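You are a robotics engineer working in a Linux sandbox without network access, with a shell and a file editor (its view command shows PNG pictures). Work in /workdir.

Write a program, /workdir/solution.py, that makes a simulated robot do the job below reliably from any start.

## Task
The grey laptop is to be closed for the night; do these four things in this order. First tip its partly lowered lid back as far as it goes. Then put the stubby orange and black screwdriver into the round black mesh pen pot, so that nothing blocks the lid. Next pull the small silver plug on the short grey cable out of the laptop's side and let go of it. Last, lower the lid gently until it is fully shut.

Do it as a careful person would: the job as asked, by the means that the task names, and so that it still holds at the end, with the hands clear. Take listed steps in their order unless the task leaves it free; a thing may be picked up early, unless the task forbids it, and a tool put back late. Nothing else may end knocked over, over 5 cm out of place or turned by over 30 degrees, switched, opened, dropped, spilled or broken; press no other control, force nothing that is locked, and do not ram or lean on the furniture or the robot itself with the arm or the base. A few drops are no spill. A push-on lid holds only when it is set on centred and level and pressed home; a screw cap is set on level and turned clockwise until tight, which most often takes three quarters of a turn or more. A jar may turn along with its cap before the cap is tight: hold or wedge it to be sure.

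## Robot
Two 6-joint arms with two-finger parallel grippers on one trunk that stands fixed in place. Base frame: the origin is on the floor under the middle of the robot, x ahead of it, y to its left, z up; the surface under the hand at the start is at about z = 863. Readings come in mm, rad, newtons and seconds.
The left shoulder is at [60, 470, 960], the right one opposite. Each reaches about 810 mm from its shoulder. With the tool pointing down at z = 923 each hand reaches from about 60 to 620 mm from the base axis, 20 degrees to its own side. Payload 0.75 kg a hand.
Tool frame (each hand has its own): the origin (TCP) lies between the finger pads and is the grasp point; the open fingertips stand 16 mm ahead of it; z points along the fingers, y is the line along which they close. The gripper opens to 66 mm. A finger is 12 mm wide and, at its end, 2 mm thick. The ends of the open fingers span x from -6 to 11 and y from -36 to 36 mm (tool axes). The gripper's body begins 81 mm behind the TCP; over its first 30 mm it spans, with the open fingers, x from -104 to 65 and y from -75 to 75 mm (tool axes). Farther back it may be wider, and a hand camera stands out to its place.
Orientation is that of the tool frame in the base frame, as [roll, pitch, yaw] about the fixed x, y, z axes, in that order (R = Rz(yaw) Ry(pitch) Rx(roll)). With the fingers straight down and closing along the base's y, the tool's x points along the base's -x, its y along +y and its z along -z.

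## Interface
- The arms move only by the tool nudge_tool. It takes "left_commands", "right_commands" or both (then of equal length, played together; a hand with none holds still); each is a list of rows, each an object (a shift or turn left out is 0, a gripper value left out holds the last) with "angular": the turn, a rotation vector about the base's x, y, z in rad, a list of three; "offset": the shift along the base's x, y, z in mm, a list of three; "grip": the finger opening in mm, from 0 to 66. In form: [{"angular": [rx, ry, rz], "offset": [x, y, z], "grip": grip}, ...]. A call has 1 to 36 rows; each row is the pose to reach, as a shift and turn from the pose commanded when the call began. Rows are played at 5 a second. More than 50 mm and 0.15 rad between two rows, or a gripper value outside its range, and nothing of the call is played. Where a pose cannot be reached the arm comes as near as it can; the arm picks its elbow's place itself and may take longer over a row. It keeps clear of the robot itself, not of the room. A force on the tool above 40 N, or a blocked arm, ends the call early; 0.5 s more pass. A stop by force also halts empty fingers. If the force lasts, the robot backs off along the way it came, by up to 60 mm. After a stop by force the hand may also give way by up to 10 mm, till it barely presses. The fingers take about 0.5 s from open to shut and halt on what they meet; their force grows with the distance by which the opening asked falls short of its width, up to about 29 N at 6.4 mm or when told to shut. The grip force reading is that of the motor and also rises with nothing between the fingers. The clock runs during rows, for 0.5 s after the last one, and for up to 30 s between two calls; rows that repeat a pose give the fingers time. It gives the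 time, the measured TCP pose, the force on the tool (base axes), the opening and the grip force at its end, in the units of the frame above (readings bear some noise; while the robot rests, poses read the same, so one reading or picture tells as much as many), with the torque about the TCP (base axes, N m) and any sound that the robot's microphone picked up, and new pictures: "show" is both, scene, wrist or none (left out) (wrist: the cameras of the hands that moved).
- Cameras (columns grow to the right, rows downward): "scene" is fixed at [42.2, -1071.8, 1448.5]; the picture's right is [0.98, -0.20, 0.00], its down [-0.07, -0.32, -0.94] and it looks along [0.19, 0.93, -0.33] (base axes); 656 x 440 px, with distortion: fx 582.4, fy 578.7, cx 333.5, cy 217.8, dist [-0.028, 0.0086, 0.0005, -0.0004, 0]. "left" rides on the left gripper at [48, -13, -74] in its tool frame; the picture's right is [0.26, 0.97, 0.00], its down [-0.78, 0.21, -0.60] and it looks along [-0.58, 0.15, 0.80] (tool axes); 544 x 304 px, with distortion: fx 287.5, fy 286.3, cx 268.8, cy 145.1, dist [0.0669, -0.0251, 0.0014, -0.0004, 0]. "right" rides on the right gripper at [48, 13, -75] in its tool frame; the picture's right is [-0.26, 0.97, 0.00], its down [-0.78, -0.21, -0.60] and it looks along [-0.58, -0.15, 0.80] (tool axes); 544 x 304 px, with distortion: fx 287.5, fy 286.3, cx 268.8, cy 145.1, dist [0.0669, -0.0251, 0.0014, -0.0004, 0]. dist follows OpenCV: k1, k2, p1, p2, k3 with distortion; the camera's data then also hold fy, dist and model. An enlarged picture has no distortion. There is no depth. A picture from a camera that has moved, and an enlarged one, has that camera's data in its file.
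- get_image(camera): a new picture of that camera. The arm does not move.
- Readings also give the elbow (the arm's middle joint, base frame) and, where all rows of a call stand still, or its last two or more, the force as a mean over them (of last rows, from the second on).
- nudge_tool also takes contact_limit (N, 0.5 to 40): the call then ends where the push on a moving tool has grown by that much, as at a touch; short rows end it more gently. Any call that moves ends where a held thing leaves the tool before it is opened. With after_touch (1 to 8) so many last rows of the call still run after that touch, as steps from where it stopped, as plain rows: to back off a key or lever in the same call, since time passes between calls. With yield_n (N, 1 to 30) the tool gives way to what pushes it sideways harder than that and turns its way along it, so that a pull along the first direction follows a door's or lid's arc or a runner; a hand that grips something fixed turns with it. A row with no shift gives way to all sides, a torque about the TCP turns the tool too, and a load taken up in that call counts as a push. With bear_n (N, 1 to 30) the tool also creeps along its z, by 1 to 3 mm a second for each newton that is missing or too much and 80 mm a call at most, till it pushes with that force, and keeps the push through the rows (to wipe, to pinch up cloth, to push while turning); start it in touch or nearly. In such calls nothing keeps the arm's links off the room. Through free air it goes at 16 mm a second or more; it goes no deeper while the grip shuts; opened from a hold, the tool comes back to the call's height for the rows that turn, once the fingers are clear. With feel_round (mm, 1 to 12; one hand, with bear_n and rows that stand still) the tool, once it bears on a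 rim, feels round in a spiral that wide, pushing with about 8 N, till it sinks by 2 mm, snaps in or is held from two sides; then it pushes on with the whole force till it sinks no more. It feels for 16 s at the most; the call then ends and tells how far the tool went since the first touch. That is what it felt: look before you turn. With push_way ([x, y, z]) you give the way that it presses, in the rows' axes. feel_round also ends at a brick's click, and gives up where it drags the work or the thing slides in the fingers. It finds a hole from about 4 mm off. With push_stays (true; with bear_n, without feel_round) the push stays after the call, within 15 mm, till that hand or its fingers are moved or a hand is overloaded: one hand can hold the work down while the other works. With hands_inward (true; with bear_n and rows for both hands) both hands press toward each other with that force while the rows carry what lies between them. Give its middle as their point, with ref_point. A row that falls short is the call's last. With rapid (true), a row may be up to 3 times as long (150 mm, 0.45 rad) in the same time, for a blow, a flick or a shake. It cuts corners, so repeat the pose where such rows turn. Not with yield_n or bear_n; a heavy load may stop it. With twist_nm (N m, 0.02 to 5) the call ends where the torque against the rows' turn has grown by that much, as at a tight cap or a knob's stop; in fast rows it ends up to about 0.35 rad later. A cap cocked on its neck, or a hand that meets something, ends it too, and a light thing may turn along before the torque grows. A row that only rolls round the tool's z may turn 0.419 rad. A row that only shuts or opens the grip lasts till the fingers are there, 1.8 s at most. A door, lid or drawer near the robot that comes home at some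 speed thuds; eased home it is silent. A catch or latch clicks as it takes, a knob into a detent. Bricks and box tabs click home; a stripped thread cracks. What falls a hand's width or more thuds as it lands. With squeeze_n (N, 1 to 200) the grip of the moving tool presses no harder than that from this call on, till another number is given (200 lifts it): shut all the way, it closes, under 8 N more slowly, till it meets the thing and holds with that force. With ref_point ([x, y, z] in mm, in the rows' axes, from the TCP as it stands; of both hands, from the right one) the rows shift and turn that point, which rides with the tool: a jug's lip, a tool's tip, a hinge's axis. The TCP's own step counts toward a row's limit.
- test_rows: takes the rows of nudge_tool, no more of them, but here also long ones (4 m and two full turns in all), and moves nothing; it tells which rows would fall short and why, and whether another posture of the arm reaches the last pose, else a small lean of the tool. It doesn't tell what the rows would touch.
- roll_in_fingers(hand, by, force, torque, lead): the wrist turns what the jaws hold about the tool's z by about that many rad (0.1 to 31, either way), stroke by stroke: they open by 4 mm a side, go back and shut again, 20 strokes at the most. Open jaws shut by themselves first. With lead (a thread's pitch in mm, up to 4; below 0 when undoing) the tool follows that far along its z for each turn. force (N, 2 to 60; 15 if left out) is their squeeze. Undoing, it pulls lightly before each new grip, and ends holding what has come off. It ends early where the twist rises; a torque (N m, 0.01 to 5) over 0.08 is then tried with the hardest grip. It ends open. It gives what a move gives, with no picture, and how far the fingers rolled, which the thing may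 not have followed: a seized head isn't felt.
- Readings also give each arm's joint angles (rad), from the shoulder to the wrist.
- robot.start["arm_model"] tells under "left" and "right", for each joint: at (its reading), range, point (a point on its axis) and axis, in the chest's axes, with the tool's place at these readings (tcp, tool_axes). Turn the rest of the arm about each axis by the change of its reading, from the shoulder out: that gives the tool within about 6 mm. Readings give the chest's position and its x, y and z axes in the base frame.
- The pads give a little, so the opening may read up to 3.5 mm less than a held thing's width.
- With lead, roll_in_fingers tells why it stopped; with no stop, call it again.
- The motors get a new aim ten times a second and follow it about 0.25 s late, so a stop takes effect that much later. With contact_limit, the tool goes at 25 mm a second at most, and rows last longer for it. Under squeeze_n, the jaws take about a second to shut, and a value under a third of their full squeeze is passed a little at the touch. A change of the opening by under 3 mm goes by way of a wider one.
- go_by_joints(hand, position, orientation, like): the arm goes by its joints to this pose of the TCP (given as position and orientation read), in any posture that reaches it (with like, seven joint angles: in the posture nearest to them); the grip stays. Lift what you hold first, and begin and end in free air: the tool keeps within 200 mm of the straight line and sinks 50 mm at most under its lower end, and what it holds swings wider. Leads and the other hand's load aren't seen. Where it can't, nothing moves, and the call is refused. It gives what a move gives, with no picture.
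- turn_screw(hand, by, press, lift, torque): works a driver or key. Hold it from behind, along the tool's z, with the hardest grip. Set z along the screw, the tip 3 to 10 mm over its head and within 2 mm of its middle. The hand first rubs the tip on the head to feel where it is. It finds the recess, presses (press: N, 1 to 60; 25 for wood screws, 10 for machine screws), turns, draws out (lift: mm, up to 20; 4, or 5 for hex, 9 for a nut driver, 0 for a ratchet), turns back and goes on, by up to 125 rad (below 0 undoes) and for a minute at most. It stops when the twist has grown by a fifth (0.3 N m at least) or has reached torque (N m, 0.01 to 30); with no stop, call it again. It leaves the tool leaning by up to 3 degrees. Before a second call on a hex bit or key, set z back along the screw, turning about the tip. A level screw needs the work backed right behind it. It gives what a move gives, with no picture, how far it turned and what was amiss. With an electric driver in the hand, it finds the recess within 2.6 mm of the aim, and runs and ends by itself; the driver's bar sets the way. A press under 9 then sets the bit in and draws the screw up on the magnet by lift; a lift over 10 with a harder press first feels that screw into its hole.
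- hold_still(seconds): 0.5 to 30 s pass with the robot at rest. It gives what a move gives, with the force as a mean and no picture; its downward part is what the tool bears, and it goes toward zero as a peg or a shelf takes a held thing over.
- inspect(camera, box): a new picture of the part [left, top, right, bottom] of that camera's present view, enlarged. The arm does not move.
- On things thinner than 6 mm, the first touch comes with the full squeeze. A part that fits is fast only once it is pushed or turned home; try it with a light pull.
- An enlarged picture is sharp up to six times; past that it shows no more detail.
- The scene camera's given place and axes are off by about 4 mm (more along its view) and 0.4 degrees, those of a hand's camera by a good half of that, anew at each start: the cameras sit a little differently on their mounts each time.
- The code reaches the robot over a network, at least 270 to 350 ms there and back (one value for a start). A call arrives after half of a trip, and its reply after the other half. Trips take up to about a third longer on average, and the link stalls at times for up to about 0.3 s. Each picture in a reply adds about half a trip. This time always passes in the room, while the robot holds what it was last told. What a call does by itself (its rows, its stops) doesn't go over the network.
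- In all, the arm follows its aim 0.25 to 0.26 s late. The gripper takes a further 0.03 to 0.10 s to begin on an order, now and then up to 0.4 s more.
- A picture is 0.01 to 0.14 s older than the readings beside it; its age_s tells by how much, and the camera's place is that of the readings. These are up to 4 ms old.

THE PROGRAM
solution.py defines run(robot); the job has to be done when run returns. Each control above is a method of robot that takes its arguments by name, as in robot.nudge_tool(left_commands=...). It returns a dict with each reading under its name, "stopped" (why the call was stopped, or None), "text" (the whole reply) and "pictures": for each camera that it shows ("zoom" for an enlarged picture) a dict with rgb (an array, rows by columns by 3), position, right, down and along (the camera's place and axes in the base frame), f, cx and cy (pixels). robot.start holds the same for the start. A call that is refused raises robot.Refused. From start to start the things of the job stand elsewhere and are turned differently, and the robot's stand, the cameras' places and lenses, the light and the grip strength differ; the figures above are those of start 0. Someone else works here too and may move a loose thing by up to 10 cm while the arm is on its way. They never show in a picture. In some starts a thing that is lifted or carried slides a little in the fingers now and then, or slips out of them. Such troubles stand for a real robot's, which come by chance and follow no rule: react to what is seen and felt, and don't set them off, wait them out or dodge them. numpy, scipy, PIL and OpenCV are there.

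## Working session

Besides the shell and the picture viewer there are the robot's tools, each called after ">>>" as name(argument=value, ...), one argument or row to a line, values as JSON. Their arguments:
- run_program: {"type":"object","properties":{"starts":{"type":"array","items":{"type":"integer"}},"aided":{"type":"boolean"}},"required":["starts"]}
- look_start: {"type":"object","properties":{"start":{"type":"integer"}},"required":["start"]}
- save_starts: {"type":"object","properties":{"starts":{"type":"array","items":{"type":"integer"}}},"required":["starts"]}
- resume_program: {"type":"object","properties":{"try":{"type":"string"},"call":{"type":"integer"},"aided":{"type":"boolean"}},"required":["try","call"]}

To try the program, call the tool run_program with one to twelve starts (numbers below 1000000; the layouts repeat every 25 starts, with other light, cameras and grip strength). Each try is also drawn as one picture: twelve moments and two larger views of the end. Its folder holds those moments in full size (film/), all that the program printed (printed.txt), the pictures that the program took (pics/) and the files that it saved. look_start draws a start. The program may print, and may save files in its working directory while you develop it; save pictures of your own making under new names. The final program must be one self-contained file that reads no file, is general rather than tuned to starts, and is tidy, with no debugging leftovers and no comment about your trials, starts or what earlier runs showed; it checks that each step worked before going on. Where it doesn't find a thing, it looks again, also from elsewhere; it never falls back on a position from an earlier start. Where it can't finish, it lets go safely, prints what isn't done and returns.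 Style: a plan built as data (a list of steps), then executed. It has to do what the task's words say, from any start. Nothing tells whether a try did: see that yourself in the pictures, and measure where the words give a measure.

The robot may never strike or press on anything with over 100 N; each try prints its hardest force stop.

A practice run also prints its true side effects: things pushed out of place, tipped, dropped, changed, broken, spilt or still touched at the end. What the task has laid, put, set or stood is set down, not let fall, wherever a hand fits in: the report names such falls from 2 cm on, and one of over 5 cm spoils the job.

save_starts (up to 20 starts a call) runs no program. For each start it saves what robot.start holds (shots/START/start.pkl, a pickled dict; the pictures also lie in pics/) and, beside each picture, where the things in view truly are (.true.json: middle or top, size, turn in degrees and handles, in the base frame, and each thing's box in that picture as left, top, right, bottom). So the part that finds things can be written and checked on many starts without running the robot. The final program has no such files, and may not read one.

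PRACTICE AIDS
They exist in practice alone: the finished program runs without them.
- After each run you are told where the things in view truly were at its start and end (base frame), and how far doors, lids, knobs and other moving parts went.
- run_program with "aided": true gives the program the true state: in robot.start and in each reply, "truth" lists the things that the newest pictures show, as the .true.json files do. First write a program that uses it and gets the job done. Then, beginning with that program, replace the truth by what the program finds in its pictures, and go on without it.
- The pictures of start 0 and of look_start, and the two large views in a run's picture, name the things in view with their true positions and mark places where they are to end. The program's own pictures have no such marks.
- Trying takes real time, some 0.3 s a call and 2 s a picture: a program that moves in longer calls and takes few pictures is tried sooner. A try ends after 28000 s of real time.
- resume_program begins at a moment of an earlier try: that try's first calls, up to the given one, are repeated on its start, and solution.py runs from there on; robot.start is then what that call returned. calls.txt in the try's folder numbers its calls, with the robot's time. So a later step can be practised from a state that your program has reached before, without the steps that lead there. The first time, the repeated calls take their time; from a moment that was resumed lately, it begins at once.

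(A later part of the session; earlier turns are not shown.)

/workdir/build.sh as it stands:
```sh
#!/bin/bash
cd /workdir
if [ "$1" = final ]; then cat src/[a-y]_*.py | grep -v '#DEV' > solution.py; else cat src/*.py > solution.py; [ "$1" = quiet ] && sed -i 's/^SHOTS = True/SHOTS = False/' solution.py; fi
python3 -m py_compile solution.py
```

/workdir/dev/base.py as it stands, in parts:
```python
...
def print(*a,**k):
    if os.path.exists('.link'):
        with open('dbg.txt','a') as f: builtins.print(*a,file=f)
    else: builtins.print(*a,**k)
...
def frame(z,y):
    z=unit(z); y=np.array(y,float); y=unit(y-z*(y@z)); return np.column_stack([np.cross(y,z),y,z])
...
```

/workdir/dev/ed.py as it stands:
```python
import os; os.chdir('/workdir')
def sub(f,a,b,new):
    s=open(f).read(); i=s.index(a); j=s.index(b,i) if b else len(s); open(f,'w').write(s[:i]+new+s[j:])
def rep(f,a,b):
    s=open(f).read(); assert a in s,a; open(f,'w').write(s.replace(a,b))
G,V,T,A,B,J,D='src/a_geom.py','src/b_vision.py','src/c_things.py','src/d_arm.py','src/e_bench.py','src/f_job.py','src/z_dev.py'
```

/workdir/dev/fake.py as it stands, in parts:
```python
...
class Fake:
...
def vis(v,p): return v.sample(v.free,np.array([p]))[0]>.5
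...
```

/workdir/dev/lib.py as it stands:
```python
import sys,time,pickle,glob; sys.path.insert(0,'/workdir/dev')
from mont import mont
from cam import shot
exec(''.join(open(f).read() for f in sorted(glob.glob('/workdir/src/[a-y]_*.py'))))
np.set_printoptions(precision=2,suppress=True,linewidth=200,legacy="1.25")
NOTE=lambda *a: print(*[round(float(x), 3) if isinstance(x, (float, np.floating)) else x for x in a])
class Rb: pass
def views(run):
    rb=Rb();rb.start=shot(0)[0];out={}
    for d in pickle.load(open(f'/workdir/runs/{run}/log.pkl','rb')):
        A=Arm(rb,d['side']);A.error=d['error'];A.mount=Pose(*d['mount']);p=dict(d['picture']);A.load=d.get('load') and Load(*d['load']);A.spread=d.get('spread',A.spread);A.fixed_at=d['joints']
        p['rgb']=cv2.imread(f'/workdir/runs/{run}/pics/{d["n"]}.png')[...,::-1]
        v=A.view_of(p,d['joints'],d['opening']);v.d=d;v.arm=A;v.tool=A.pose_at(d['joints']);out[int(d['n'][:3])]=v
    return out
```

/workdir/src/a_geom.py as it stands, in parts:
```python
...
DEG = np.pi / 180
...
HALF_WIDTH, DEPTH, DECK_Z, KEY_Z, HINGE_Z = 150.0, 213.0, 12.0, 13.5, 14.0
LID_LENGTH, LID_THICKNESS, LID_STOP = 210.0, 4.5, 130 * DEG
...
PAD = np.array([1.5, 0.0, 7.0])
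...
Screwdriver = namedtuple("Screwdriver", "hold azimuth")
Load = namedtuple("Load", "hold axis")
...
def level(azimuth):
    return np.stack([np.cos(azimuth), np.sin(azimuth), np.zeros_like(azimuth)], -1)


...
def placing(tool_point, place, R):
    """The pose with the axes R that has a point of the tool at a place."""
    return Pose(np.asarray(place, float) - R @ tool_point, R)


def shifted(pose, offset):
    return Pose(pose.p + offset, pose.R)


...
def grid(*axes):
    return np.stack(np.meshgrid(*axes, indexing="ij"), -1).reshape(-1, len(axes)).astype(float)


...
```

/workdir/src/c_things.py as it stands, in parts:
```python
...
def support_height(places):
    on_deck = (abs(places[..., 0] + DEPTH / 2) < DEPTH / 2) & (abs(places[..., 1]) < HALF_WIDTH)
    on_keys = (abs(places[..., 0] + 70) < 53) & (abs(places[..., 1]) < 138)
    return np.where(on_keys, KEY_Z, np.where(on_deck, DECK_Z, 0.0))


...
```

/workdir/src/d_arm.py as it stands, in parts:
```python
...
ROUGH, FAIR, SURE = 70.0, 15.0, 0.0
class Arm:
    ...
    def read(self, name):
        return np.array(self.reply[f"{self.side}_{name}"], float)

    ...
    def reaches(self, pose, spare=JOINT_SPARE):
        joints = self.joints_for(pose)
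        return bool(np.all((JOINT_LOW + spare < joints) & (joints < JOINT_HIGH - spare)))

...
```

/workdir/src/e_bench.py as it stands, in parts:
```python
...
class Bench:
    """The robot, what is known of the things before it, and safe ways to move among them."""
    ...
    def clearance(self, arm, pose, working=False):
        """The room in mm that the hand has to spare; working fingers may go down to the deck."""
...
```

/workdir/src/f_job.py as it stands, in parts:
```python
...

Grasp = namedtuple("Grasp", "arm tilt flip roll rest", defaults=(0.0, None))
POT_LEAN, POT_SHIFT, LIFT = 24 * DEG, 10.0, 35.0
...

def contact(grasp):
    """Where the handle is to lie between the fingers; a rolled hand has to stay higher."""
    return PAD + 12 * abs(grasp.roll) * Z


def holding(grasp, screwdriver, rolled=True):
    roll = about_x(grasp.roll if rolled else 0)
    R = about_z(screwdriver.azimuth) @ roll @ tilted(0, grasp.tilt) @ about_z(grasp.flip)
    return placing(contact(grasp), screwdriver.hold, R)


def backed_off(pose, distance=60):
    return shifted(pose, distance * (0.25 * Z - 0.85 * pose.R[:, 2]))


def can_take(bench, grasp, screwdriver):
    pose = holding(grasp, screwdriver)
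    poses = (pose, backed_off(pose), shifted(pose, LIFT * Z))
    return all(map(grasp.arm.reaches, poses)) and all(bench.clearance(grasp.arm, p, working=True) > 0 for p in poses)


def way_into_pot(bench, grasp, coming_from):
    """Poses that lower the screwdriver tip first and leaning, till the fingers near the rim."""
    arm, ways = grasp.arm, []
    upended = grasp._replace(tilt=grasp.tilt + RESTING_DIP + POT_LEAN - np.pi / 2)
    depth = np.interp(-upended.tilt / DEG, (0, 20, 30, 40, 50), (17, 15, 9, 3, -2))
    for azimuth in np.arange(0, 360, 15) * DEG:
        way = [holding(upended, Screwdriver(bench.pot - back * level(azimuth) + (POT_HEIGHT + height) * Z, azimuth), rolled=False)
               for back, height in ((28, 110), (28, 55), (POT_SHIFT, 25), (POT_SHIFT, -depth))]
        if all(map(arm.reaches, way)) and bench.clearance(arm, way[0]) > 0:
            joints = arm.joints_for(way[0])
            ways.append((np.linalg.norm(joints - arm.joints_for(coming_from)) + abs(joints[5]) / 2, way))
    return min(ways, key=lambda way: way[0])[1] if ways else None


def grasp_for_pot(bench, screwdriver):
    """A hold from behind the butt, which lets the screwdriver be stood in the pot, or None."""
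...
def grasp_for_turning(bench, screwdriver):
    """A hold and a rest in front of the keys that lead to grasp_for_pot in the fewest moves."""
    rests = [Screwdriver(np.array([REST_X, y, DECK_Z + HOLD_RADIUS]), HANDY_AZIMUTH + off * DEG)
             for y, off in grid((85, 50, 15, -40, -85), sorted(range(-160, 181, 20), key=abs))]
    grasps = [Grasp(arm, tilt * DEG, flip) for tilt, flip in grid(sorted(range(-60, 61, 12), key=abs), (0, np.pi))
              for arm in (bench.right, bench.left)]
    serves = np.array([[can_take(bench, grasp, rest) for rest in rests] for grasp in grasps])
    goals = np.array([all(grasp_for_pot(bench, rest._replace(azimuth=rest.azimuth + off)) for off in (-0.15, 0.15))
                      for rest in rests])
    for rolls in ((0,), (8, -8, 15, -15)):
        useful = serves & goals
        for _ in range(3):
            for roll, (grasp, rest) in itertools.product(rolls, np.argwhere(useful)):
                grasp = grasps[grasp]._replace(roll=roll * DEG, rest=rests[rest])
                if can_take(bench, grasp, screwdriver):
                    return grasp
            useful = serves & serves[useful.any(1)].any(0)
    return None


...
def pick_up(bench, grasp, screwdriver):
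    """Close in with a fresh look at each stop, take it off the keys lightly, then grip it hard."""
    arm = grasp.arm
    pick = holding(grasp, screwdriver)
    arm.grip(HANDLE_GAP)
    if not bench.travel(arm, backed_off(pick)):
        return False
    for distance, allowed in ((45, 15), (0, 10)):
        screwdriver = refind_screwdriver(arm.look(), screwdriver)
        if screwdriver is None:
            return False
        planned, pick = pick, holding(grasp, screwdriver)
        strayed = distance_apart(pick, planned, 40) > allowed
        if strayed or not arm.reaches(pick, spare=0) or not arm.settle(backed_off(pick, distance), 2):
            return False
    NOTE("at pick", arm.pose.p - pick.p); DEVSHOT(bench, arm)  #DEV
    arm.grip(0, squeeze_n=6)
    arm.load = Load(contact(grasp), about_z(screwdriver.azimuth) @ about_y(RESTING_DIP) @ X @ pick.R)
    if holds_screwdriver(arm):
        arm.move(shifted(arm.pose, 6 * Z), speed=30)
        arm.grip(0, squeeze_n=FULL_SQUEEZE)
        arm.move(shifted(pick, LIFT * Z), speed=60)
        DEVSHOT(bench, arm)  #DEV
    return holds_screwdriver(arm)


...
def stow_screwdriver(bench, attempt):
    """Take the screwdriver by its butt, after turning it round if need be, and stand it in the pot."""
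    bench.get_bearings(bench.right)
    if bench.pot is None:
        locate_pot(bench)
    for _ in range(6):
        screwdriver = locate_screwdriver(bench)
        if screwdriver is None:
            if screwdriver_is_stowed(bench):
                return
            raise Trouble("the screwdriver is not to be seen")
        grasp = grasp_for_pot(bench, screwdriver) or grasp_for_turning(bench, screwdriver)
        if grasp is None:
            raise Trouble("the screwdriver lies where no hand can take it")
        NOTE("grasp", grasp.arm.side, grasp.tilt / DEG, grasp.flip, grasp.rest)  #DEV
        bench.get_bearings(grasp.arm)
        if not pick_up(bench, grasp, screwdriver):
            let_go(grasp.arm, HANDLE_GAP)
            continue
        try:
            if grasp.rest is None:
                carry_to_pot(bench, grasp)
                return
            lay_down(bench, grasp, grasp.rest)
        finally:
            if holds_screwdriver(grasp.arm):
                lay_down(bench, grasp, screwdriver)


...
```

View /tmp/m.png

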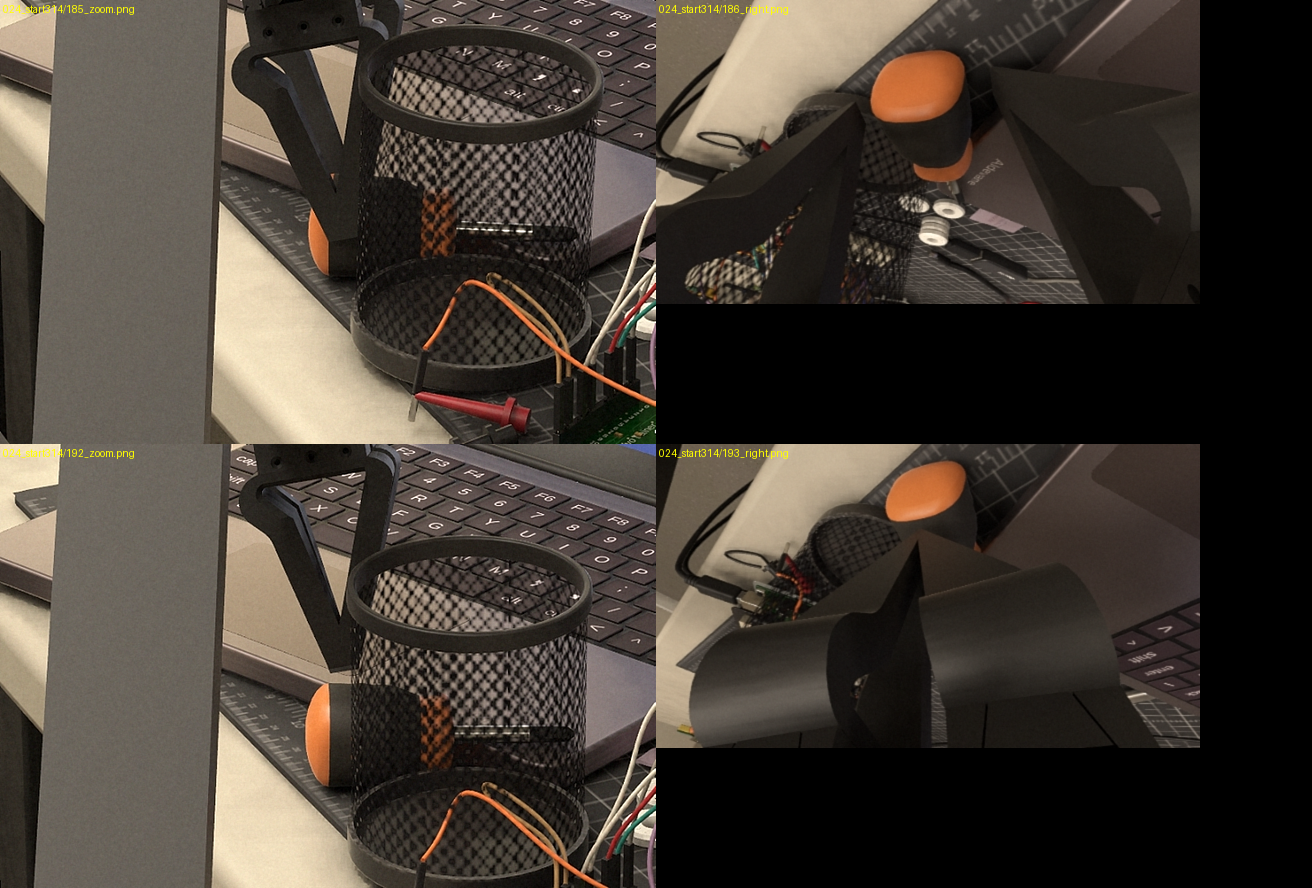

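```bash
cd /workdir && for d in runs/023_* runs/022_start30[0-5]; do echo $d; grep -A5 "^at pick" $d/dbg.txt | grep "#" | head -4 | cut -c1-150; done 2>&1 | head -100
```

```text
runs/023_start306
   #58 131.9 r 3 [-183.    29.5   36.7] w 36.3 F [-0.3, -0.3, 0.8] 
   #59 133.4 r 3 [-182.6   28.1   40.8] w 36.0 F [-0.3, 0.6, -9.9] 
   #60 134.9 r 3 [-182.2   28.1   40.9] w 35.3 F [2.3, 4.5, 0.0] 
   #61 136.6 r 4 [-184.4   29.8   68.9] w 35.3 F [0.7, -0.1, -9.5] 
runs/023_start312
   #58 134.4 r 3 [-46.6 -15.1  35.4] w 35.5 F [8.0, 11.4, 3.0] 
   #59 136.0 r 3 [-47.6 -14.6  36.8] w 34.9 F [5.9, 7.0, -6.2] 
   #60 137.4 r 3 [-47.8 -14.1  36.2] w 34.3 F [4.5, 5.4, 1.2] 
   #61 139.2 r 4 [-46.8 -16.4  67. ] w 34.3 F [-1.1, -1.1, -8.3] 
runs/023_start313
   #59 134.6 r 3 [-89.3 -84.8  37. ] w 35.2 F [12.4, 15.2, 4.5] 
   #60 136.0 r 3 [-89.3 -84.6  40.3] w 34.8 F [4.3, 4.7, -7.7] 
   #61 137.6 r 3 [-89.  -84.7  40.6] w 34.3 F [-5.3, -6.6, -3.6] 
   #62 139.2 r 4 [-89.9 -86.4  69.8] w 34.3 F [-0.3, -2.0, -10.3] 
runs/023_start314
   #70 150.8 r 3 [-110.3    7.6   40.4] w 35.4 F [-10.0, -12.9, -0.1] 
   #71 152.3 r 3 [-110.8    7.5   43.4] w 35.4 F [-3.9, -4.3, -7.1] 
   #72 153.8 r 3 [-110.7    7.1   44. ] w 34.5 F [2.7, 2.8, 0.5] 
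   #73 155.6 r 4 [-113.3    7.5   62. ] w 34.5 F [6.3, 8.0, -7.1] 
runs/023_start315
   #59 127.5 r 3 [-106.6  -28.    37.9] w 35.4 F [-1.9, -2.3, -0.6] 
   #60 129.0 r 3 [-106.9  -28.    42. ] w 35.2 F [-1.0, -1.5, -9.4] 
   #61 130.4 r 3 [-107.   -28.2   42.8] w 34.7 F [1.3, 3.3, 0.1] 
   #62 132.0 r 4 [-109.   -28.6   70.2] w 34.7 F [-0.8, -1.0, -10.6] 
runs/023_start316
   #60 130.2 l 3 [-128.4   24.5   36.3] w 35.4 F [5.1, -6.0, 3.7] 
   #61 131.6 l 3 [-128.4   24.2   41.4] w 35.1 F [1.2, -0.5, -8.5] 
   #62 133.0 l 3 [-127.7   24.2   43.1] w 34.4 F [-3.0, 3.3, -2.4] 
   #63 134.7 l 4 [-129.6   25.8   69.9] w 34.4 F [0.6, -0.8, -8.8] 
runs/023_start317
   #57 130.5 r 3 [-72.2 -81.9  37.3] w 35.3 F [3.0, 1.6, 0.9] 
   #58 132.1 r 3 [-72.4 -81.3  39.1] w 35.3 F [-0.4, 1.4, -8.7] 
   #59 133.6 r 3 [-72.1 -81.7  40.2] w 34.4 F [2.6, 4.0, 0.1] 
   #60 135.2 r 4 [-74.4 -81.3  69.4] w 34.4 F [0.0, -0.9, -7.8] 
runs/023_start318
   #59 133.2 l 3 [-102.5   36.1   37.1] w 34.4 F [1.2, 0.4, 0.0] ODD ['heard: click']
   #60 134.6 l 3 [-102.7   37.1   40.3] w 34.4 F [-0.1, -0.5, -9.5] 
   #61 136.1 l 3 [-102.2   36.7   40.9] w 33.6 F [-1.2, 1.5, -1.6] 
   #62 137.8 l 4 [-103.1   35.6   69.8] w 33.6 F [-0.5, -0.2, -10.2] 
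runs/023_start319
   #58 126.2 r 3 [-142.8  -33.4   33.9] w 35.3 F [3.6, 4.6, 0.9] 
   #59 127.7 r 3 [-142.6  -32.6   40.9] w 35.4 F [-1.6, -2.8, -7.5] 
   #60 129.1 r 3 [-142.2  -32.3   42.1] w 34.7 F [8.1, 11.7, 1.3] 
   #61 130.8 r 4 [-144.4  -32.2   67.9] w 34.7 F [-0.5, -1.5, -8.6] 
runs/023_start320
   #58 130.0 l 3 [-120.5  115.6   36.4] w 35.1 F [-1.2, 4.4, 0.5] 
   #59 131.3 l 3 [-120.1  115.7   40.8] w 35.1 F [0.1, -2.1, -9.8] 
   #60 132.7 l 3 [-120.1  115.6   41.6] w 34.6 F [-2.9, 5.6, -3.8] 
   #61 134.3 l 4 [-120.1  116.8   72.3] w 34.6 F [-0.4, -0.3, -9.8] 
runs/023_start321
   #333 671.1 r 3 [-109.9  -79.5   34.2] w 35.8 F [-8.1, -9.5, 0.9] 
   #334 672.6 r 3 [-108.7  -78.8   41.9] w 35.6 F [4.1, 3.6, -7.6] 
   #335 674.0 r 3 [-108.5  -79.3   41.9] w 35.2 F [-1.3, -1.1, -2.1] 
   #336 675.7 r 4 [-109.5  -79.3   73.6] w 35.2 F [-0.9, -1.1, -10.3] 
runs/023_start322
   #61 130.9 l 3 [-137.2   56.1   35.8] w 35.2 F [-3.7, 7.1, 0.5] 
   #62 132.4 l 3 [-137.4   55.1   41. ] w 35.2 F [1.7, -1.5, -9.9] 
   #63 133.8 l 3 [-137.    55.3   41.6] w 34.3 F [-3.9, 5.0, -4.1] 
   #64 135.5 l 4 [-137.2   53.8   69.6] w 34.3 F [0.3, 0.6, -10.5] 
runs/022_start300
   #72 172.2 r 3 [-71.7 -72.8  37.6] w 36.0 F [6.6, 12.0, 3.7] ODD ['heard: click, click']
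   #73 173.7 r 3 [-71.6 -72.9  42.6] w 35.6 F [-2.8, -4.6, -9.2] 
   #74 175.1 r 3 [-71.2 -72.9  43.2] w 34.8 F [-0.7, -1.8, -2.0] 
   #75 176.8 r 4 [-73.7 -72.7  66.9] w 34.8 F [-2.5, -1.6, -10.0] 
runs/022_start301
   #56 122.1 r 3 [-127.5  -72.    34.4] w 35.3 F [-3.0, -2.0, 0.6] 
   #57 123.5 r 3 [-125.9  -72.9   41.5] w 35.3 F [3.7, 4.6, -7.3] 
   #58 125.0 r 3 [-126.3  -73.7   40.9] w 34.8 F [0.6, 0.2, -2.0] 
   #59 126.6 r 4 [-127.   -71.2   70.7] w 34.8 F [-0.2, -0.6, -9.4] 
runs/022_start302
   #56 117.7 r 3 [-178.4  -13.8   35.1] w 35.7 F [-1.7, -7.8, 0.5] 
   #57 119.1 r 3 [-177.9  -12.2   39.7] w 35.7 F [-1.1, -0.2, -8.2] 
   #58 120.6 r 3 [-177.5  -12.2   41.3] w 35.1 F [-3.8, -14.4, -4.3] 
   #59 122.2 r 4 [-181.4  -13.4   68.8] w 35.1 F [1.7, 2.1, -9.2] 
runs/022_start303
   #55 118.8 r 3 [-147.7   36.4   37.6] w 36.8 F [-2.8, -4.2, -1.4] 
   #56 120.2 r 3 [-147.8   35.4   38.9] w 36.5 F [6.5, 11.5, -5.3] 
   #57 121.7 r 3 [-147.6   35.2   40. ] w 35.7 F [-0.9, -1.0, -0.1] 
   #58 123.3 r 4 [-147.8   34.8   64. ] w 35.7 F [-0.8, -1.1, -10.1] 
runs/022_start304
   #56 119.5 r 3 [-153.   -27.2   34.8] w 35.1 F [-1.7, -2.7, -3.8] 
   #57 120.9 r 3 [-152.5  -26.3   40.9] w 34.3 F [0.1, 1.4, -9.9] 
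   #58 122.3 r 3 [-152.   -26.9   40.9] w 33.8 F [1.7, 2.8, -0.5] 
   #59 123.9 r 4 [-151.2  -27.1   72.1] w 33.8 F [0.1, 0.6, -9.2] 
runs/022_start305
   #55 121.3 r 3 [-108.1   14.4   36.6] w 36.2 F [-5.4, -5.7, 0.7] ODD ['heard: click, click']
   #56 122.7 r 3 [-107.6   14.    40.2] w 36.0 F [-2.8, -2.3, -9.4] 
   #57 124.2 r 3 [-106.4   14.2   40.1] w 35.3 F [13.4, 16.6, 1.7] 
   #58 125.8 r 4 [-110.    12.    67.3] w 35.3 F [-1.9, -1.7, -10.5] 
```

```bash
cd /workdir && grep -B3 "left the tool" runs/0[01]*/dbg.txt runs/02[0-3]*/dbg.txt | grep "#" | cut -c1-200 | tail -50; python3 - <<'E'
import pickle,numpy as np
np.set_printoptions(precision=3,suppress=True,linewidth=200)
C=pickle.load(open('/workdir/runs/024_start314/calls.pkl','rb'))
for c in C:
    if 70<=c['n']<=77: print(c['n'],c['t'],c['position'],c['joint angles'],{k:v for k,v in c['k'].items() if 'comm' not in k},[np.round(r['offset'],1).tolist() for r in c['k']['right_commands']])
E
```

```text
runs/012_start24/dbg.txt-   #67 148.4 r 3 [-172.6   42.8   41.3] w 35.7 F [1.0, 3.0, -8.3] 
runs/012_start24/dbg.txt-   #68 149.9 r 3 [-172.7   42.7   42. ] w 34.9 F [-6.1, -10.2, -5.0] 
runs/012_start24/dbg.txt-   #69 151.5 r 4 [-173.1   44.4   69.8] w 34.9 F [-1.3, -2.8, -9.9] 
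runs/012_start24/dbg.txt:   #70 153.8 r 15 [-226.4  -55.2  129.5] w 0.0 F [-12.5, -15.6, -5.5] ODD ['stopped in row 8 (right hand): the held thing left the tool; the commanded pose is now the measured
runs/013_start16/dbg.txt-   #49 113.1 l 3 [-130.4   24.4   38.9] w 35.6 F [-3.1, 4.7, 0.6] 
runs/013_start16/dbg.txt-   #50 114.6 l 3 [-130.2   23.6   45.2] w 35.6 F [-0.3, -1.1, -7.7] 
runs/013_start16/dbg.txt-   #51 116.0 l 3 [-129.8   23.8   46.1] w 34.5 F [12.9, -16.9, 5.6] 
runs/013_start16/dbg.txt:   #52 118.6 l 4 [-129.2   24.4   77.9] w 0.0 F [-5.1, 6.9, -3.0] ODD ['stopped in row 4 (left hand): the held thing left the tool; the commanded pose is now the measured one'
runs/013_start16/dbg.txt-   #75 165.7 l 3 [-129.2   35.8   37.8] w 35.6 F [0.1, 0.9, -0.2] 
runs/013_start16/dbg.txt-   #76 167.1 l 3 [-130.5   36.4   43.5] w 35.6 F [3.7, -4.8, -7.0] 
runs/013_start16/dbg.txt-   #77 168.6 l 3 [-129.8   36.4   44.6] w 35.2 F [5.5, -7.4, 0.2] 
runs/013_start16/dbg.txt:   #78 171.0 l 4 [-130.7   37.2   73.7] w 0.0 F [1.0, -0.6, -0.1] ODD ['stopped in row 4 (left hand): the held thing left the tool; the commanded pose is now the measured one'
runs/013_start24/dbg.txt-   #48 108.2 r 3 [-143.1  -76.7   37.9] w 36.1 F [-3.0, -2.3, 0.2] 
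runs/013_start24/dbg.txt-   #49 109.6 r 3 [-143.4  -76.2   40.9] w 35.9 F [-1.6, -1.1, -10.1] 
runs/013_start24/dbg.txt-   #50 111.0 r 3 [-142.6  -75.8   41.2] w 35.3 F [5.5, 7.2, 1.7] 
runs/013_start24/dbg.txt:   #51 113.7 r 4 [-143.3  -76.    72.4] w 0.0 F [6.1, 7.9, 4.1] ODD ['stopped in row 4 (right hand): the held thing left the tool; the commanded pose is now the measured one']
runs/017_start113/dbg.txt-   #85 185.0 r 3 [-84.5 -90.9  39.7] w 35.5 F [-5.1, -6.2, -0.6] 
runs/017_start113/dbg.txt-   #86 186.4 r 3 [-84.2 -90.7  47.2] w 35.5 F [1.5, 2.3, -6.1] 
runs/017_start113/dbg.txt-   #87 187.8 r 3 [-83.8 -90.5  47.2] w 34.7 F [2.4, 3.2, -1.8] 
runs/017_start113/dbg.txt:   #88 190.4 r 4 [-83.7 -91.3  72.3] w 0.0 F [-5.5, -4.7, -2.8] ODD ['heard: click, click, click, click', 'stopped in row 4 (right hand): the held thing left the tool; the co
runs/017_start21/dbg.txt-   #60 132.9 r 3 [-107.9  -78.2   36.4] w 35.6 F [12.1, 12.4, 3.8] 
runs/017_start21/dbg.txt-   #61 134.4 r 3 [-107.5  -78.    41.4] w 35.6 F [-1.7, -1.2, -10.0] 
runs/017_start21/dbg.txt-   #62 135.9 r 3 [-106.8  -77.8   40.5] w 34.8 F [10.3, 9.3, 1.2] 
runs/017_start21/dbg.txt:   #63 138.5 r 4 [-108.7  -77.9   73.9] w 0.0 F [-1.1, -1.2, -0.3] ODD ['heard: click, click, click, click', 'stopped in row 4 (right hand): the held thing left the tool; the 
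runs/022_start305/dbg.txt-   #56 122.7 r 3 [-107.6   14.    40.2] w 36.0 F [-2.8, -2.3, -9.4] 
runs/022_start305/dbg.txt-   #57 124.2 r 3 [-106.4   14.2   40.1] w 35.3 F [13.4, 16.6, 1.7] 
runs/022_start305/dbg.txt-   #58 125.8 r 4 [-110.    12.    67.3] w 35.3 F [-1.9, -1.7, -10.5] 
runs/022_start305/dbg.txt:   #59 128.2 r 20 [-136.7   -9.7  139.6] w 0.0 F [-15.3, -20.6, -7.0] ODD ['heard: click, click, click, click', 'stopped in row 8 (right hand): the held thing left the tool; 
runs/023_start314/dbg.txt-   #71 152.3 r 3 [-110.8    7.5   43.4] w 35.4 F [-3.9, -4.3, -7.1] 
runs/023_start314/dbg.txt-   #72 153.8 r 3 [-110.7    7.1   44. ] w 34.5 F [2.7, 2.8, 0.5] 
runs/023_start314/dbg.txt-   #73 155.6 r 4 [-113.3    7.5   62. ] w 34.5 F [6.3, 8.0, -7.1] 
runs/023_start314/dbg.txt:   #74 159.6 r 14 [-264.  -168.7  209. ] w 0.0 F [3.4, 5.7, 4.7] ODD ['stopped in row 14 (right hand): the held thing left the tool; the commanded pose is now the measured on
runs/023_start317/dbg.txt-   #84 183.3 r 3 [-176.4   10.    37.3] w 35.6 F [1.2, 0.6, -9.5] 
runs/023_start317/dbg.txt-   #85 184.9 r 3 [-176.3   10.    38.4] w 34.7 F [2.1, 1.7, -2.0] 
runs/023_start317/dbg.txt-   #86 186.6 r 4 [-177.3   11.2   71.3] w 34.7 F [1.1, 3.1, -9.2] 
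runs/023_start317/dbg.txt:   #87 189.4 r 18 [-214.2  -43.4  175. ] w 0.0 F [-10.5, -14.7, -5.1] ODD ['heard: click', 'stopped in row 10 (right hand): the held thing left the tool; the commanded pose i
70 321.6 [318.2 -59.5 895.6] [ 1.107  0.77   0.     0.986 -0.241  1.717  1.616] {} [[0.4, -5.8, -6.2], [1.4, -6.9, -15.9], [2.5, -8.0, -25.7], [3.5, -9.1, -35.5], [3.3, -12.7, -68.4], [3.3, -12.7, -68.4]]
71 323.0 [321.2 -57.6 895.5] [ 1.105  0.775  0.     0.976 -0.244  1.71   1.606] {} [[4.5, 5.0, 3.8], [4.7, 4.9, 3.9]]
74 325.7 [319.7 -59.3 893. ] [ 1.108  0.773  0.     0.988 -0.248  1.709  1.611] {'squeeze_n': 6} [[-2.6, -0.1, 11.9], [-2.6, -0.1, 11.9], [-2.6, -0.1, 11.9]]
75 328.8 [319.4 -57.5 912.6] [ 1.112  0.747  0.     0.969 -0.253  1.735  1.606] {} [[0.1, -0.1, 17.0], [0.2, -0.4, 20.0], [0.3, -0.4, 20.1]]
76 330.0 [319.9 -57.1 914.3] [ 1.108  0.745  0.     0.963 -0.251  1.738  1.602] {'squeeze_n': 200} [[1.0, 1.3, -3.6], [1.0, 1.3, -3.6], [1.0, 1.3, -3.6]]
77 331.5 [321.4 -57.5 919.1] [ 1.096  0.775  0.     0.895 -0.229  1.805  1.58 ] {} [[1.5, 0.7, -7.4], [1.9, 0.4, -0.5], [1.9, 0.4, -0.5]]
```

```bash
cd /workdir && cat dev/fake.py; ls dev; nproc
```

```text
import sys,traceback
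exec(open('/workdir/dev/lib.py').read())
from multiprocessing import Pool
from collections import Counter
LOG=[]
def NOTE(*a): LOG.append(a)
def DEVSHOT(*a): pass
def DEVBENCH(b): W.bench=b
class Refused(Exception): pass
class Fake:
    Refused=Refused
    def __init__(s,i,mode):
        s.rng=rng=np.random.default_rng(i); s.start=shot(i%25)[0]; s.mode=mode
        s.frame=Pose(np.array([rng.choice([455,505]),rng.choice([16,66,116]),863.]),about_z(23*DEG))
        s.arms={k:Arm(s,k) for k in('left','right')}
        for A in s.arms.values():
            A.refer_to(s.frame);A.error[:6]+=rng.normal(size=6)*np.array([.5,.5,.8,2.5,1.5,1.5])*DEG;A.q=A.joints;A.w=66.
        s.lid=70*DEG;s.pot=np.array([-259,-150,0.]);s.plug=SOCKET-11*Y;s.held=None;s.inpot=False;s.t=0;s.ev=[];s.moved=False
        while True:
            az=rng.uniform(-np.pi,np.pi); c=np.array([rng.uniform(-195,-45),rng.uniform(-130,130),30]); h=c-31*level(az)
            if h[0]<-25: break
        s.sd=Screwdriver(h,az); s.desc=[s.frame.p[:2],h[:2].round(),round(az/DEG)]
    def get_image(s,camera): return dict(pictures={camera:s.start['pictures'][camera]})
    def drop(s,A):
        P=A.pose_at(A.q);h=P.p+P.R@s.held[1];a=P.R@s.held[2];s.held=None
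        if np.linalg.norm((h-s.pot)[:2])<30: s.inpot=True;s.sd=None;return
        az=np.arctan2(a[1],a[0])
        while min(np.linalg.norm((h+l*level(az)-s.pot)[:2])-r for l,r in((-8,17),(30,13),(55,3),(78,3)))<40: h=h+3*unit((h-s.pot)*[1,1,0])
        s.sd=Screwdriver(np.r_[h[:2],support_height(h)+17.3],az)
    def nudge_tool(s,**k):
        side='left' if 'left_commands' in k else 'right';A=s.arms[side];rows=k[side+'_commands'];base=prev=A.aim;stopped=None
        assert 1<=len(rows)<=36
        for r in rows:
            aim=Pose(base.p+r['offset'],Rotation.from_rotvec(r['angular']).as_matrix()@base.R)
            assert np.linalg.norm(aim.p-prev.p)<=50 and np.linalg.norm(turn_between(prev.R,aim.R))<=.15
            A.aim=prev=aim;q=inverse(A.sign,aim)
            if np.any(q<[-3.05,-1.8,.21,-3.05,0.02,-3.05]) or np.any(q>[3.05,1.222,3.1,3.05,2.2,3.05]): s.ev.append('limit')
            if abs(q-A.q).max()>.5: s.ev.append('jump')
            q=q+sag(q);A.q=np.clip(A.q,q-JOINT_PLAY,q+JOINT_PLAY);P=A.pose_at(A.q);s.t+=.2
            pts=P.p+np.vstack([HAND_BODY,*[finger_outline(sd,A.w,l) for sd in(1,-1) for l in (20,40,65)]])@P.R.T
            if np.any((np.hypot(*(pts-s.pot).T[:2])<42)&(pts[:,2]<98)) and np.linalg.norm((P.p-s.pot)[:2])>30: s.ev.append('hitpot')
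            if 'pot' in s.mode and not s.moved and np.linalg.norm(P.p-s.pot-50*Z)<s.rng.uniform(100,220):
                s.moved=True
                while True:
                    p=s.pot+s.rng.uniform(30,100)*level(s.rng.uniform(0,6.3))
                    if np.hypot(max(-213-p[0],0),max(-150-p[1],0))>43 and (s.frame.R@p)[0]>-215 and p[1]>-215: break
                s.pot=p;s.desc.append(p.round())
            if side=='left' and A.w<3: t=P.p+P.R@PUSHER;s.lid=min(max(s.lid,np.arctan2(t[2]-14,-t[0])),LID_STOP) if np.hypot(t[0],t[2]-14)<205 else s.lid
            if side=='left' and s.inpot and P.p[2]<45: s.lid=0
            if 'grip' in r:
                A.w=r['grip']
                if A.w==0 and s.held: A.w=35.
                elif A.w==0 and s.sd and np.linalg.norm(P.p+P.R@PAD-s.sd.hold)<8: A.w=35.;s.held=(A,(s.sd.hold-P.p)@P.R,level(s.sd.azimuth)@P.R)
                elif A.w==0 and np.linalg.norm(P.p-s.plug)<15: A.w=10.;s.plug=s.plug-28*Y
                elif s.held and s.held[0] is A: s.drop(A)
            elif s.held and 'slip' in s.mode and 'slip' not in s.ev and s.rng.random()<.03:
                s.drop(A);A.w=0.;stopped='slip';s.ev.append('slip');s.desc.append(s.sd and (s.sd.hold.round(),round(s.sd.azimuth/DEG)));break
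        s.t+=.8;o=dict(text='',stopped=stopped,pictures=s.start['pictures'])
        for n,A in s.arms.items(): o[n+'_joint angles']=np.insert(A.q,2,0).round(3);o[n+'_grip_width']=A.w
        s.last=s.arms[side]
        return o
def vis(v,p): return v.sample(v.free,np.array([p]))[0]>.5
def find_laptop(v,s): return Pose(W.frame.p+W.rng.normal(size=3)*[6,6,0],W.frame.R),W.lid
def fit_mount(p,m): return m
def _fix(self,pic,j,o):
    T=W.arms[self.side];T.load=self.load;v=T.view_of(pic,j,o)
    if W.lid<.3 or (v.sample(v.free,KEYS)>.5).sum()<16: return 0
    self.error=T.error.copy();return 50
Arm.take_fix=_fix
def _far(self,shots,lid):
    T=W.arms[self.side];vs=[T.view_of(*s) for s in shots]
    E=[on_lid(W.lid,r,np.linspace(-140,140,10)) for r in(PAGE_FROM,PAGE_TO)]+[on_lid(W.lid,np.linspace(35,190,10),y) for y in(-145,145)]
    c=[sum(v.sample(v.free,e).sum() for v in vs) for e in E]
    if 'v' in W.mode: sys.stdout.write(f'{self.side} {[int(x) for x in c]} {[T.pose_at(s[1]).p.round().tolist() for s in shots[-2:]]}\n')
    if len(vs)>1 and min(c)>=5: self.doubt=FAIR;W.ev+=['far%d'%len(vs)]*(len(vs)>2)
    return lid
Arm.take_far_fix=_far
def lid_angle(v): return W.lid if W.lid>.3 else None
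def find_pot(vs,a,r,n=0): return W.pot.copy() if abs((W.pot-a)[:2]).max()<=r and sum(vis(v,W.pot+96*Z+38*level(t)) for v in vs for t in np.arange(12)*np.pi/6)>=(3 if n else 7) else None
def find_screwdriver(vs,n,e=None): return W.sd if W.sd and not W.held and any(vis(v,W.sd.hold-12*level(W.sd.azimuth)) for v in vs) else None
def refind_screwdriver(v,k): return find_screwdriver([v],0)
def orange_in_pot(v,p): return 600*W.inpot
def find_plug(v): return Plug(W.plug,0.) if vis(v,W.plug) else None
def one(i):
    global W,print
    W=Fake(i,sys.argv[2]);LOG.clear();msg=[];pr=print;print=lambda *a:msg.append(a[0][:60])
    try: run(W)
    except Exception: msg.append(traceback.format_exc()[-500:])
    print=pr
    tr=[l[1].strip().split('\n')[-1] for l in LOG if l[0]=='TROUBLE']; ff=sum(l[0]=='first fixes' and not l[2] for l in LOG)
    ok=W.inpot and W.lid==0 and W.plug[1]<-170
    return i,W.desc,(bool(ok),tuple(sorted(set(W.ev))),tuple(tr[:1]),tuple(msg),ff),W.t
if __name__=='__main__':
    R=Pool().map(one,range(int(sys.argv[1])))
    for k,n in Counter(r[2] for r in R).most_common():
        print(n,k); 
        if not k[0] or set(k[1])-{'slip'} or k[2]: [print('     ',r[0],*r[1]) for r in [r for r in R if r[2]==k][:5]]
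    print('time',np.percentile([r[3] for r in R],[0,50,100]))
base.py
brief.py
cam.py
devpics.sh
dig.py
e1.py
e2.py
e3.py
ed.py
fake.py
kb.py
lib.py
mk_thud.py
mont.py
plot.py
sdset.py
t_close.py
t_cmd.py
t_col.py
t_cov.py
t_far.py
t_fix.py
t_flip.py
t_graze.py
t_inpot.py
t_page.py
t_reach.py
t_scene.py
t_sd2.py
t_sd3.py
x_ctrl.py
2
```

```bash
cd /workdir && cat > dev/t_drop.py <<'E'
import sys
sys.argv=[sys.argv[0],'0','none']+sys.argv[1:]
src=open('/workdir/dev/fake.py').read().split("def vis(")[0]
exec(src)
def one(i):
    W=Fake(i,'none'); rng=W.rng; b=Bench(W); b.frame=W.frame; b.lid=LID_STOP; b.pot=W.pot
    for a in (b.left,b.right): a.error=W.arms[a.side].error; a.doubt=SURE
    while True:
        h=W.pot+rng.uniform(55,130)*level(rng.uniform(0,6.3)); az=rng.uniform(0,6.28)
        gap=min(np.linalg.norm((h+l*level(az)-W.pot)[:2])-r for l,r in((-8,17),(8,17),(30,13),(55,3),(78,3)))-40
        if gap>0 and (W.frame.R@h)[0]>-215: break
    sd=Screwdriver(np.r_[h[:2],support_height(h)+17.3],az)
    g=grasp_for_pot(b,sd) or grasp_for_turning(b,sd)
    best=None
    if g is None:
        c=[]
        for arm in(b.right,b.left):
            for t,f,r in grid(np.arange(-60,61,12),(0,np.pi),(0,8,-8,15,-15,25,-25)):
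                G=Grasp(arm,t*DEG,f,r*DEG);p=holding(G,sd);ps=(p,backed_off(p),shifted(p,LIFT*Z))
                if all(map(arm.reaches,ps)): c.append((round(min(b.clearance(arm,q,True) for q in ps),1),arm.side,t,r))
        best=max(c,default='unreach')
    return W.frame.p[:2],h[:2].round(),round(az/DEG),round(gap),g and (g.arm.side,round(g.tilt/DEG),round(g.roll/DEG)),best
R=Pool().map(one,range(int(sys.argv[3])))
print(sum(r[4] is not None for r in R),len(R), Counter(r[4][2] for r in R if r[4]))
for r in R:
    if r[4] is None: print(*r)
E
time OMP_NUM_THREADS=1 python3 dev/t_drop.py 80
```

```text
46 80 Counter({0: 35, -8: 5, 8: 3, -15: 2, 15: 1})
[505.  16.] [-310. -267.] 141 69 None (-3.1, 'right', 0.0, 0.0)
[505.  16.] [-304. -212.] 251 12 None (-3.7, 'right', 0.0, 0.0)
[455.  66.] [-234.  -91.] 179 5 None (-3.9, 'left', 36.0, 25.0)
[505.  66.] [-223. -275.] 224 69 None (-3.0, 'right', 0.0, 0.0)
[455. 116.] [-280. -226.] 108 1 None (-3.7, 'right', 0.0, 0.0)
[455. 116.] [-301. -209.] 349 12 None (-5.3, 'right', 0.0, 8.0)
[505.  66.] [-295. -228.] 209 23 None (-3.7, 'right', 0.0, 0.0)
[505.  66.] [-309. -248.] 225 46 None (-3.7, 'right', 0.0, 0.0)
[455. 116.] [-297. -238.] 225 31 None (-3.7, 'right', 0.0, 0.0)
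[505.  16.] [-308. -247.] 276 45 None (-3.7, 'right', 0.0, 0.0)
[505.  66.] [-158. -194.] 342 45 None (2.8, 'right', 0.0, -25.0)
[455. 116.] [-312. -221.] 322 32 None (-3.7, 'right', 0.0, 0.0)
[455.  16.] [-262. -251.] 182 44 None (-3.7, 'right', 0.0, 0.0)
[455. 116.] [-279. -224.] 23 9 None (-5.3, 'right', 0.0, 8.0)
[455.  66.] [-223. -211.] 188 12 None (-2.9, 'right', 36.0, 25.0)
[505. 116.] [-224. -258.] 62 38 None (-3.7, 'right', 0.0, 0.0)
[505.  66.] [-181. -236.] 227 59 None (-3.7, 'right', 0.0, 0.0)
[505. 116.] [-217. -211.] 3 13 None (-6.8, 'right', -24.0, -15.0)
[455. 116.] [-275. -227.] 325 18 None (-3.7, 'right', 0.0, 0.0)
[455.  66.] [-284. -252.] 266 40 None (-3.7, 'right', 0.0, 0.0)
[455.  66.] [-213. -116.] 302 0 None (-11.8, 'right', 0.0, -25.0)
[455. 116.] [-267. -248.] 218 36 None (-3.7, 'right', 0.0, 0.0)
[505.  66.] [-243. -234.] 196 28 None (-3.7, 'right', 0.0, 0.0)
[505. 116.] [-200. -141.] 111 1 None (-11.3, 'right', 24.0, 15.0)
[455. 116.] [-260.  -90.] 199 1 None (-8.0, 'left', 36.0, 25.0)
[455.  66.] [-226. -201.] 7 1 None (-10.4, 'right', -36.0, -25.0)
[455.  66.] [-334. -240.] 306 59 None (-3.7, 'right', 0.0, 0.0)
[505. 116.] [-305. -207.] 202 10 None (-5.3, 'right', 0.0, -8.0)
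[505.  66.] [-227. -241.] 37 37 None (-3.7, 'right', 0.0, 0.0)
[455.  66.] [-306. -257.] 264 52 None (-3.5, 'right', 0.0, 0.0)
[505.  66.] [-231. -224.] 41 20 None (-3.7, 'right', 0.0, 0.0)
[505.  16.] [-193. -246.] 144 8 None (-3.4, 'right', 0.0, 15.0)
[505. 116.] [-265. -274.] 321 62 None (-3.7, 'right', 0.0, 0.0)
[455. 116.] [-257. -276.] 16 67 None (-3.7, 'right', 0.0, 0.0)
real	0m59.105s
user	1m56.191s
sys	0m0.158s
```

```bash
cd /workdir && python3 - <<'E'
exec(open('dev/ed.py').read())
sub(J,"def can_take(","def way_into_pot(",'''def can_take(bench, grasp, screwdriver, room=0):
    pose = holding(grasp, screwdriver)
    return all(grasp.arm.reaches(stop) and bench.clearance(grasp.arm, stop, working=True) > room
               for stop in (pose, backed_off(pose), shifted(pose, LIFT * Z)))


''')
rep(J,'''    """A hold and a rest in front of the keys that lead to grasp_for_pot in the fewest moves."""''','''    """A hold and a rest in front of the keys that lead to grasp_for_pot in the fewest moves.

    In a tight spot the hand is rolled to one side, and at last it makes do with less room.
    """''')
rep(J,"    for rolls in ((0,), (8, -8, 15, -15)):\n","    for room, rolls in itertools.product((0, -4, -8), ((0,), (8, -8, 15, -15))):\n")
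rep(J,"                if can_take(bench, grasp, screwdriver):\n                    return grasp\n            useful","                if can_take(bench, grasp, screwdriver, room):\n                    return grasp\n            useful")
rep(J,"    return PAD + 12 * abs(grasp.roll) * Z","    return PAD + 12 * abs(grasp.roll) * Z")
E
time OMP_NUM_THREADS=1 python3 dev/t_drop.py 80;  grep -h "^grasp" runs/0[12]*/dbg.txt | wc -l
```

```text
76 80 Counter({0: 61, -8: 6, 8: 6, -15: 2, 15: 1})
[455.  66.] [-213. -116.] 302 0 None (-11.8, 'right', 0.0, -25.0)
[505. 116.] [-200. -141.] 111 1 None (-11.3, 'right', 24.0, 15.0)
[455. 116.] [-260.  -90.] 199 1 None (-8.0, 'left', 36.0, 25.0)
[455.  66.] [-226. -201.] 7 1 None (-10.4, 'right', -36.0, -25.0)
251
real	1m1.972s
user	2m1.881s
sys	0m0.093s
```

```bash
cd /workdir && python3 - <<'E'
exec(open('dev/ed.py').read())
rep(J,'''Grasp = namedtuple("Grasp", "arm tilt flip roll rest", defaults=(0.0, None))''','''Grasp = namedtuple("Grasp", "arm tilt flip roll contact rest", defaults=(0.0, PAD, None))''')
sub(J,"def contact(grasp):","def holding(","")
rep(J,"placing(contact(grasp), screwdriver.hold, R)","placing(grasp.contact, screwdriver.hold, R)")
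rep(J,"Load(contact(grasp), ","Load(grasp.contact, ")
rep(J,'''                grasp = grasps[grasp]._replace(roll=roll * DEG, rest=rests[rest])
''','''                contact = PAD + 0.15 * abs(roll) * on_keys * Z
                grasp = grasps[grasp]._replace(roll=roll * DEG, contact=contact, rest=rests[rest])
''')
rep(J,'''    for room, rolls in itertools''','''    on_keys = support_height(screwdriver.hold) == KEY_Z
    for room, rolls in itertools''')
rep(J,'''    In a tight spot the hand is rolled to one side, and at last it makes do with less room.
''','''    In a tight spot the hand is rolled to one side, over keys a little higher so as to press
    none, and at last it makes do with less room.
''')
rep(J,'grasp.tilt / DEG, grasp.flip, grasp.rest)  #DEV','grasp.tilt / DEG, grasp.flip, grasp.rest, "roll", grasp.roll / DEG)  #DEV')
E
./build.sh; cat dev/brief.py
```

```text
import sys,subprocess,re
t=subprocess.run(['python3','/workdir/dev/dig.py']+sys.argv[1:],capture_output=True,text=True).stdout
for blk in re.split(r'\n(?=\d)',t):
    print(blk.split()[0][4:],*[x[:70] for x in re.findall(r'\b[A-Z]{3,4}[1-9]\b|\*\*.*?\*\*|ARR\d+|FAR\S+|JUMP\d+:\d+|!!.*|GRASP \S+|sd-None|plug-None|home\S+|ajar\S+|eased\S+|pulled\S+',blk)][:30])
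```

>>> resume_program(
  try="023_start314",
  call=76,
)

```text
start 314: the program ran to its end; ended at 611 s after 244 calls; force stops 0; side effects: none; picture: runs/025_start314/film.png
truly, at the start (base frame, mm): laptop lid middle [475.0, 103.0, 975.0], turned to 70.0 degrees (shut 0.0, open 130.0); stubby screwdriver middle [344.0, 91.0, 892.0], turned 71.0 degrees; pen pot top [325.0, -123.0, 867.0], turned -90.0 degrees; silver adapter plug middle [530.0, -53.0, 870.0], turned 23.0 degrees; ring mint middle [493.0, -404.0, 990.0], turned -90.0 degrees; cardboard shuttle plate middle [515.0, -435.0, 990.0], turned to -0.0 degrees (shut -60.0, open 110.0); cardboard mint feeder middle [528.0, -456.0, 985.0], turned -90.0 degrees; yellow sensor jumper wire middle [433.0, -320.0, 954.0]; brown servo wire middle [419.0, -506.0, 896.0]; red servo wire middle [419.0, -509.0, 896.0]; yellow servo wire middle [420.0, -512.0, 895.0]; orange sensor jumper wire middle [442.0, -323.0, 947.0]; teal servo jumper wire middle [387.0, -401.0, 882.0]; orange link wire middle [356.0, -292.0, 924.0]; teal link wire middle [391.0, -331.0, 909.0]; blue servo jumper wire middle [381.0, -406.0, 878.0]
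truly, at the end (base frame, mm): laptop lid middle [410.0, 75.0, 880.0], turned to -0.0 degrees (shut 0.0, open 130.0); stubby screwdriver middle [323.0, -117.0, 906.0], turned 99.0 degrees; pen pot top [325.0, -123.0, 867.0], turned -90.0 degrees; silver adapter plug middle [542.0, -78.0, 867.0], turned 22.0 degrees; orange link wire middle [356.0, -292.0, 924.0]; yellow sensor jumper wire middle [433.0, -320.0, 954.0]; purple link wire middle [343.0, -286.0, 922.0]; ring mint middle [493.0, -404.0, 990.0], turned -90.0 degrees; tall yellow link wire middle [372.0, -279.0, 924.0]; orange sensor jumper wire middle [442.0, -323.0, 947.0]; teal link wire middle [391.0, -331.0, 909.0]; black binding post nut middle [345.0, -368.0, 880.0], turned -90.0 degrees; long blue link wire middle [401.0, -285.0, 924.0]; violet sensor jumper wire middle [451.0, -315.0, 944.0]; rear white controller jumper wire middle [372.0, -242.0, 933.0]; red supply jumper wire middle [376.0, -250.0, 926.0]
truly, parts that move: laptop lid turns from 0 (shut) to 130 (open) degrees: 70 at the start, -0 to 130 on the way, -0 at the end; cardboard shuttle plate turns from -60 (shut) to 110 (open) degrees: -0 at the start, -0 to -0 on the way, -0 at the end; space key slides from 0 (shut) to 1 (open) mm: -0 at the start, -0 to -0 on the way, -0 at the end; menu key slides from 0 (shut) to 1 (open) mm: -0 at the start, -0 to -0 on the way, -0 at the end; v key slides from 0 (shut) to 1 (open) mm: -0 at the start, -0 to -0 on the way, -0 at the end; b key slides from 0 (shut) to 1 (open) mm: -0 at the start, -0 to -0 on the way, -0 at the end; c key slides from 0 (shut) to 1 (open) mm: -0 at the start, -0 to -0 on the way, -0 at the end; left alt key slides from 0 (shut) to 1 (open) mm: -0 at the start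, -0 to -0 on the way, -0 at the end
```

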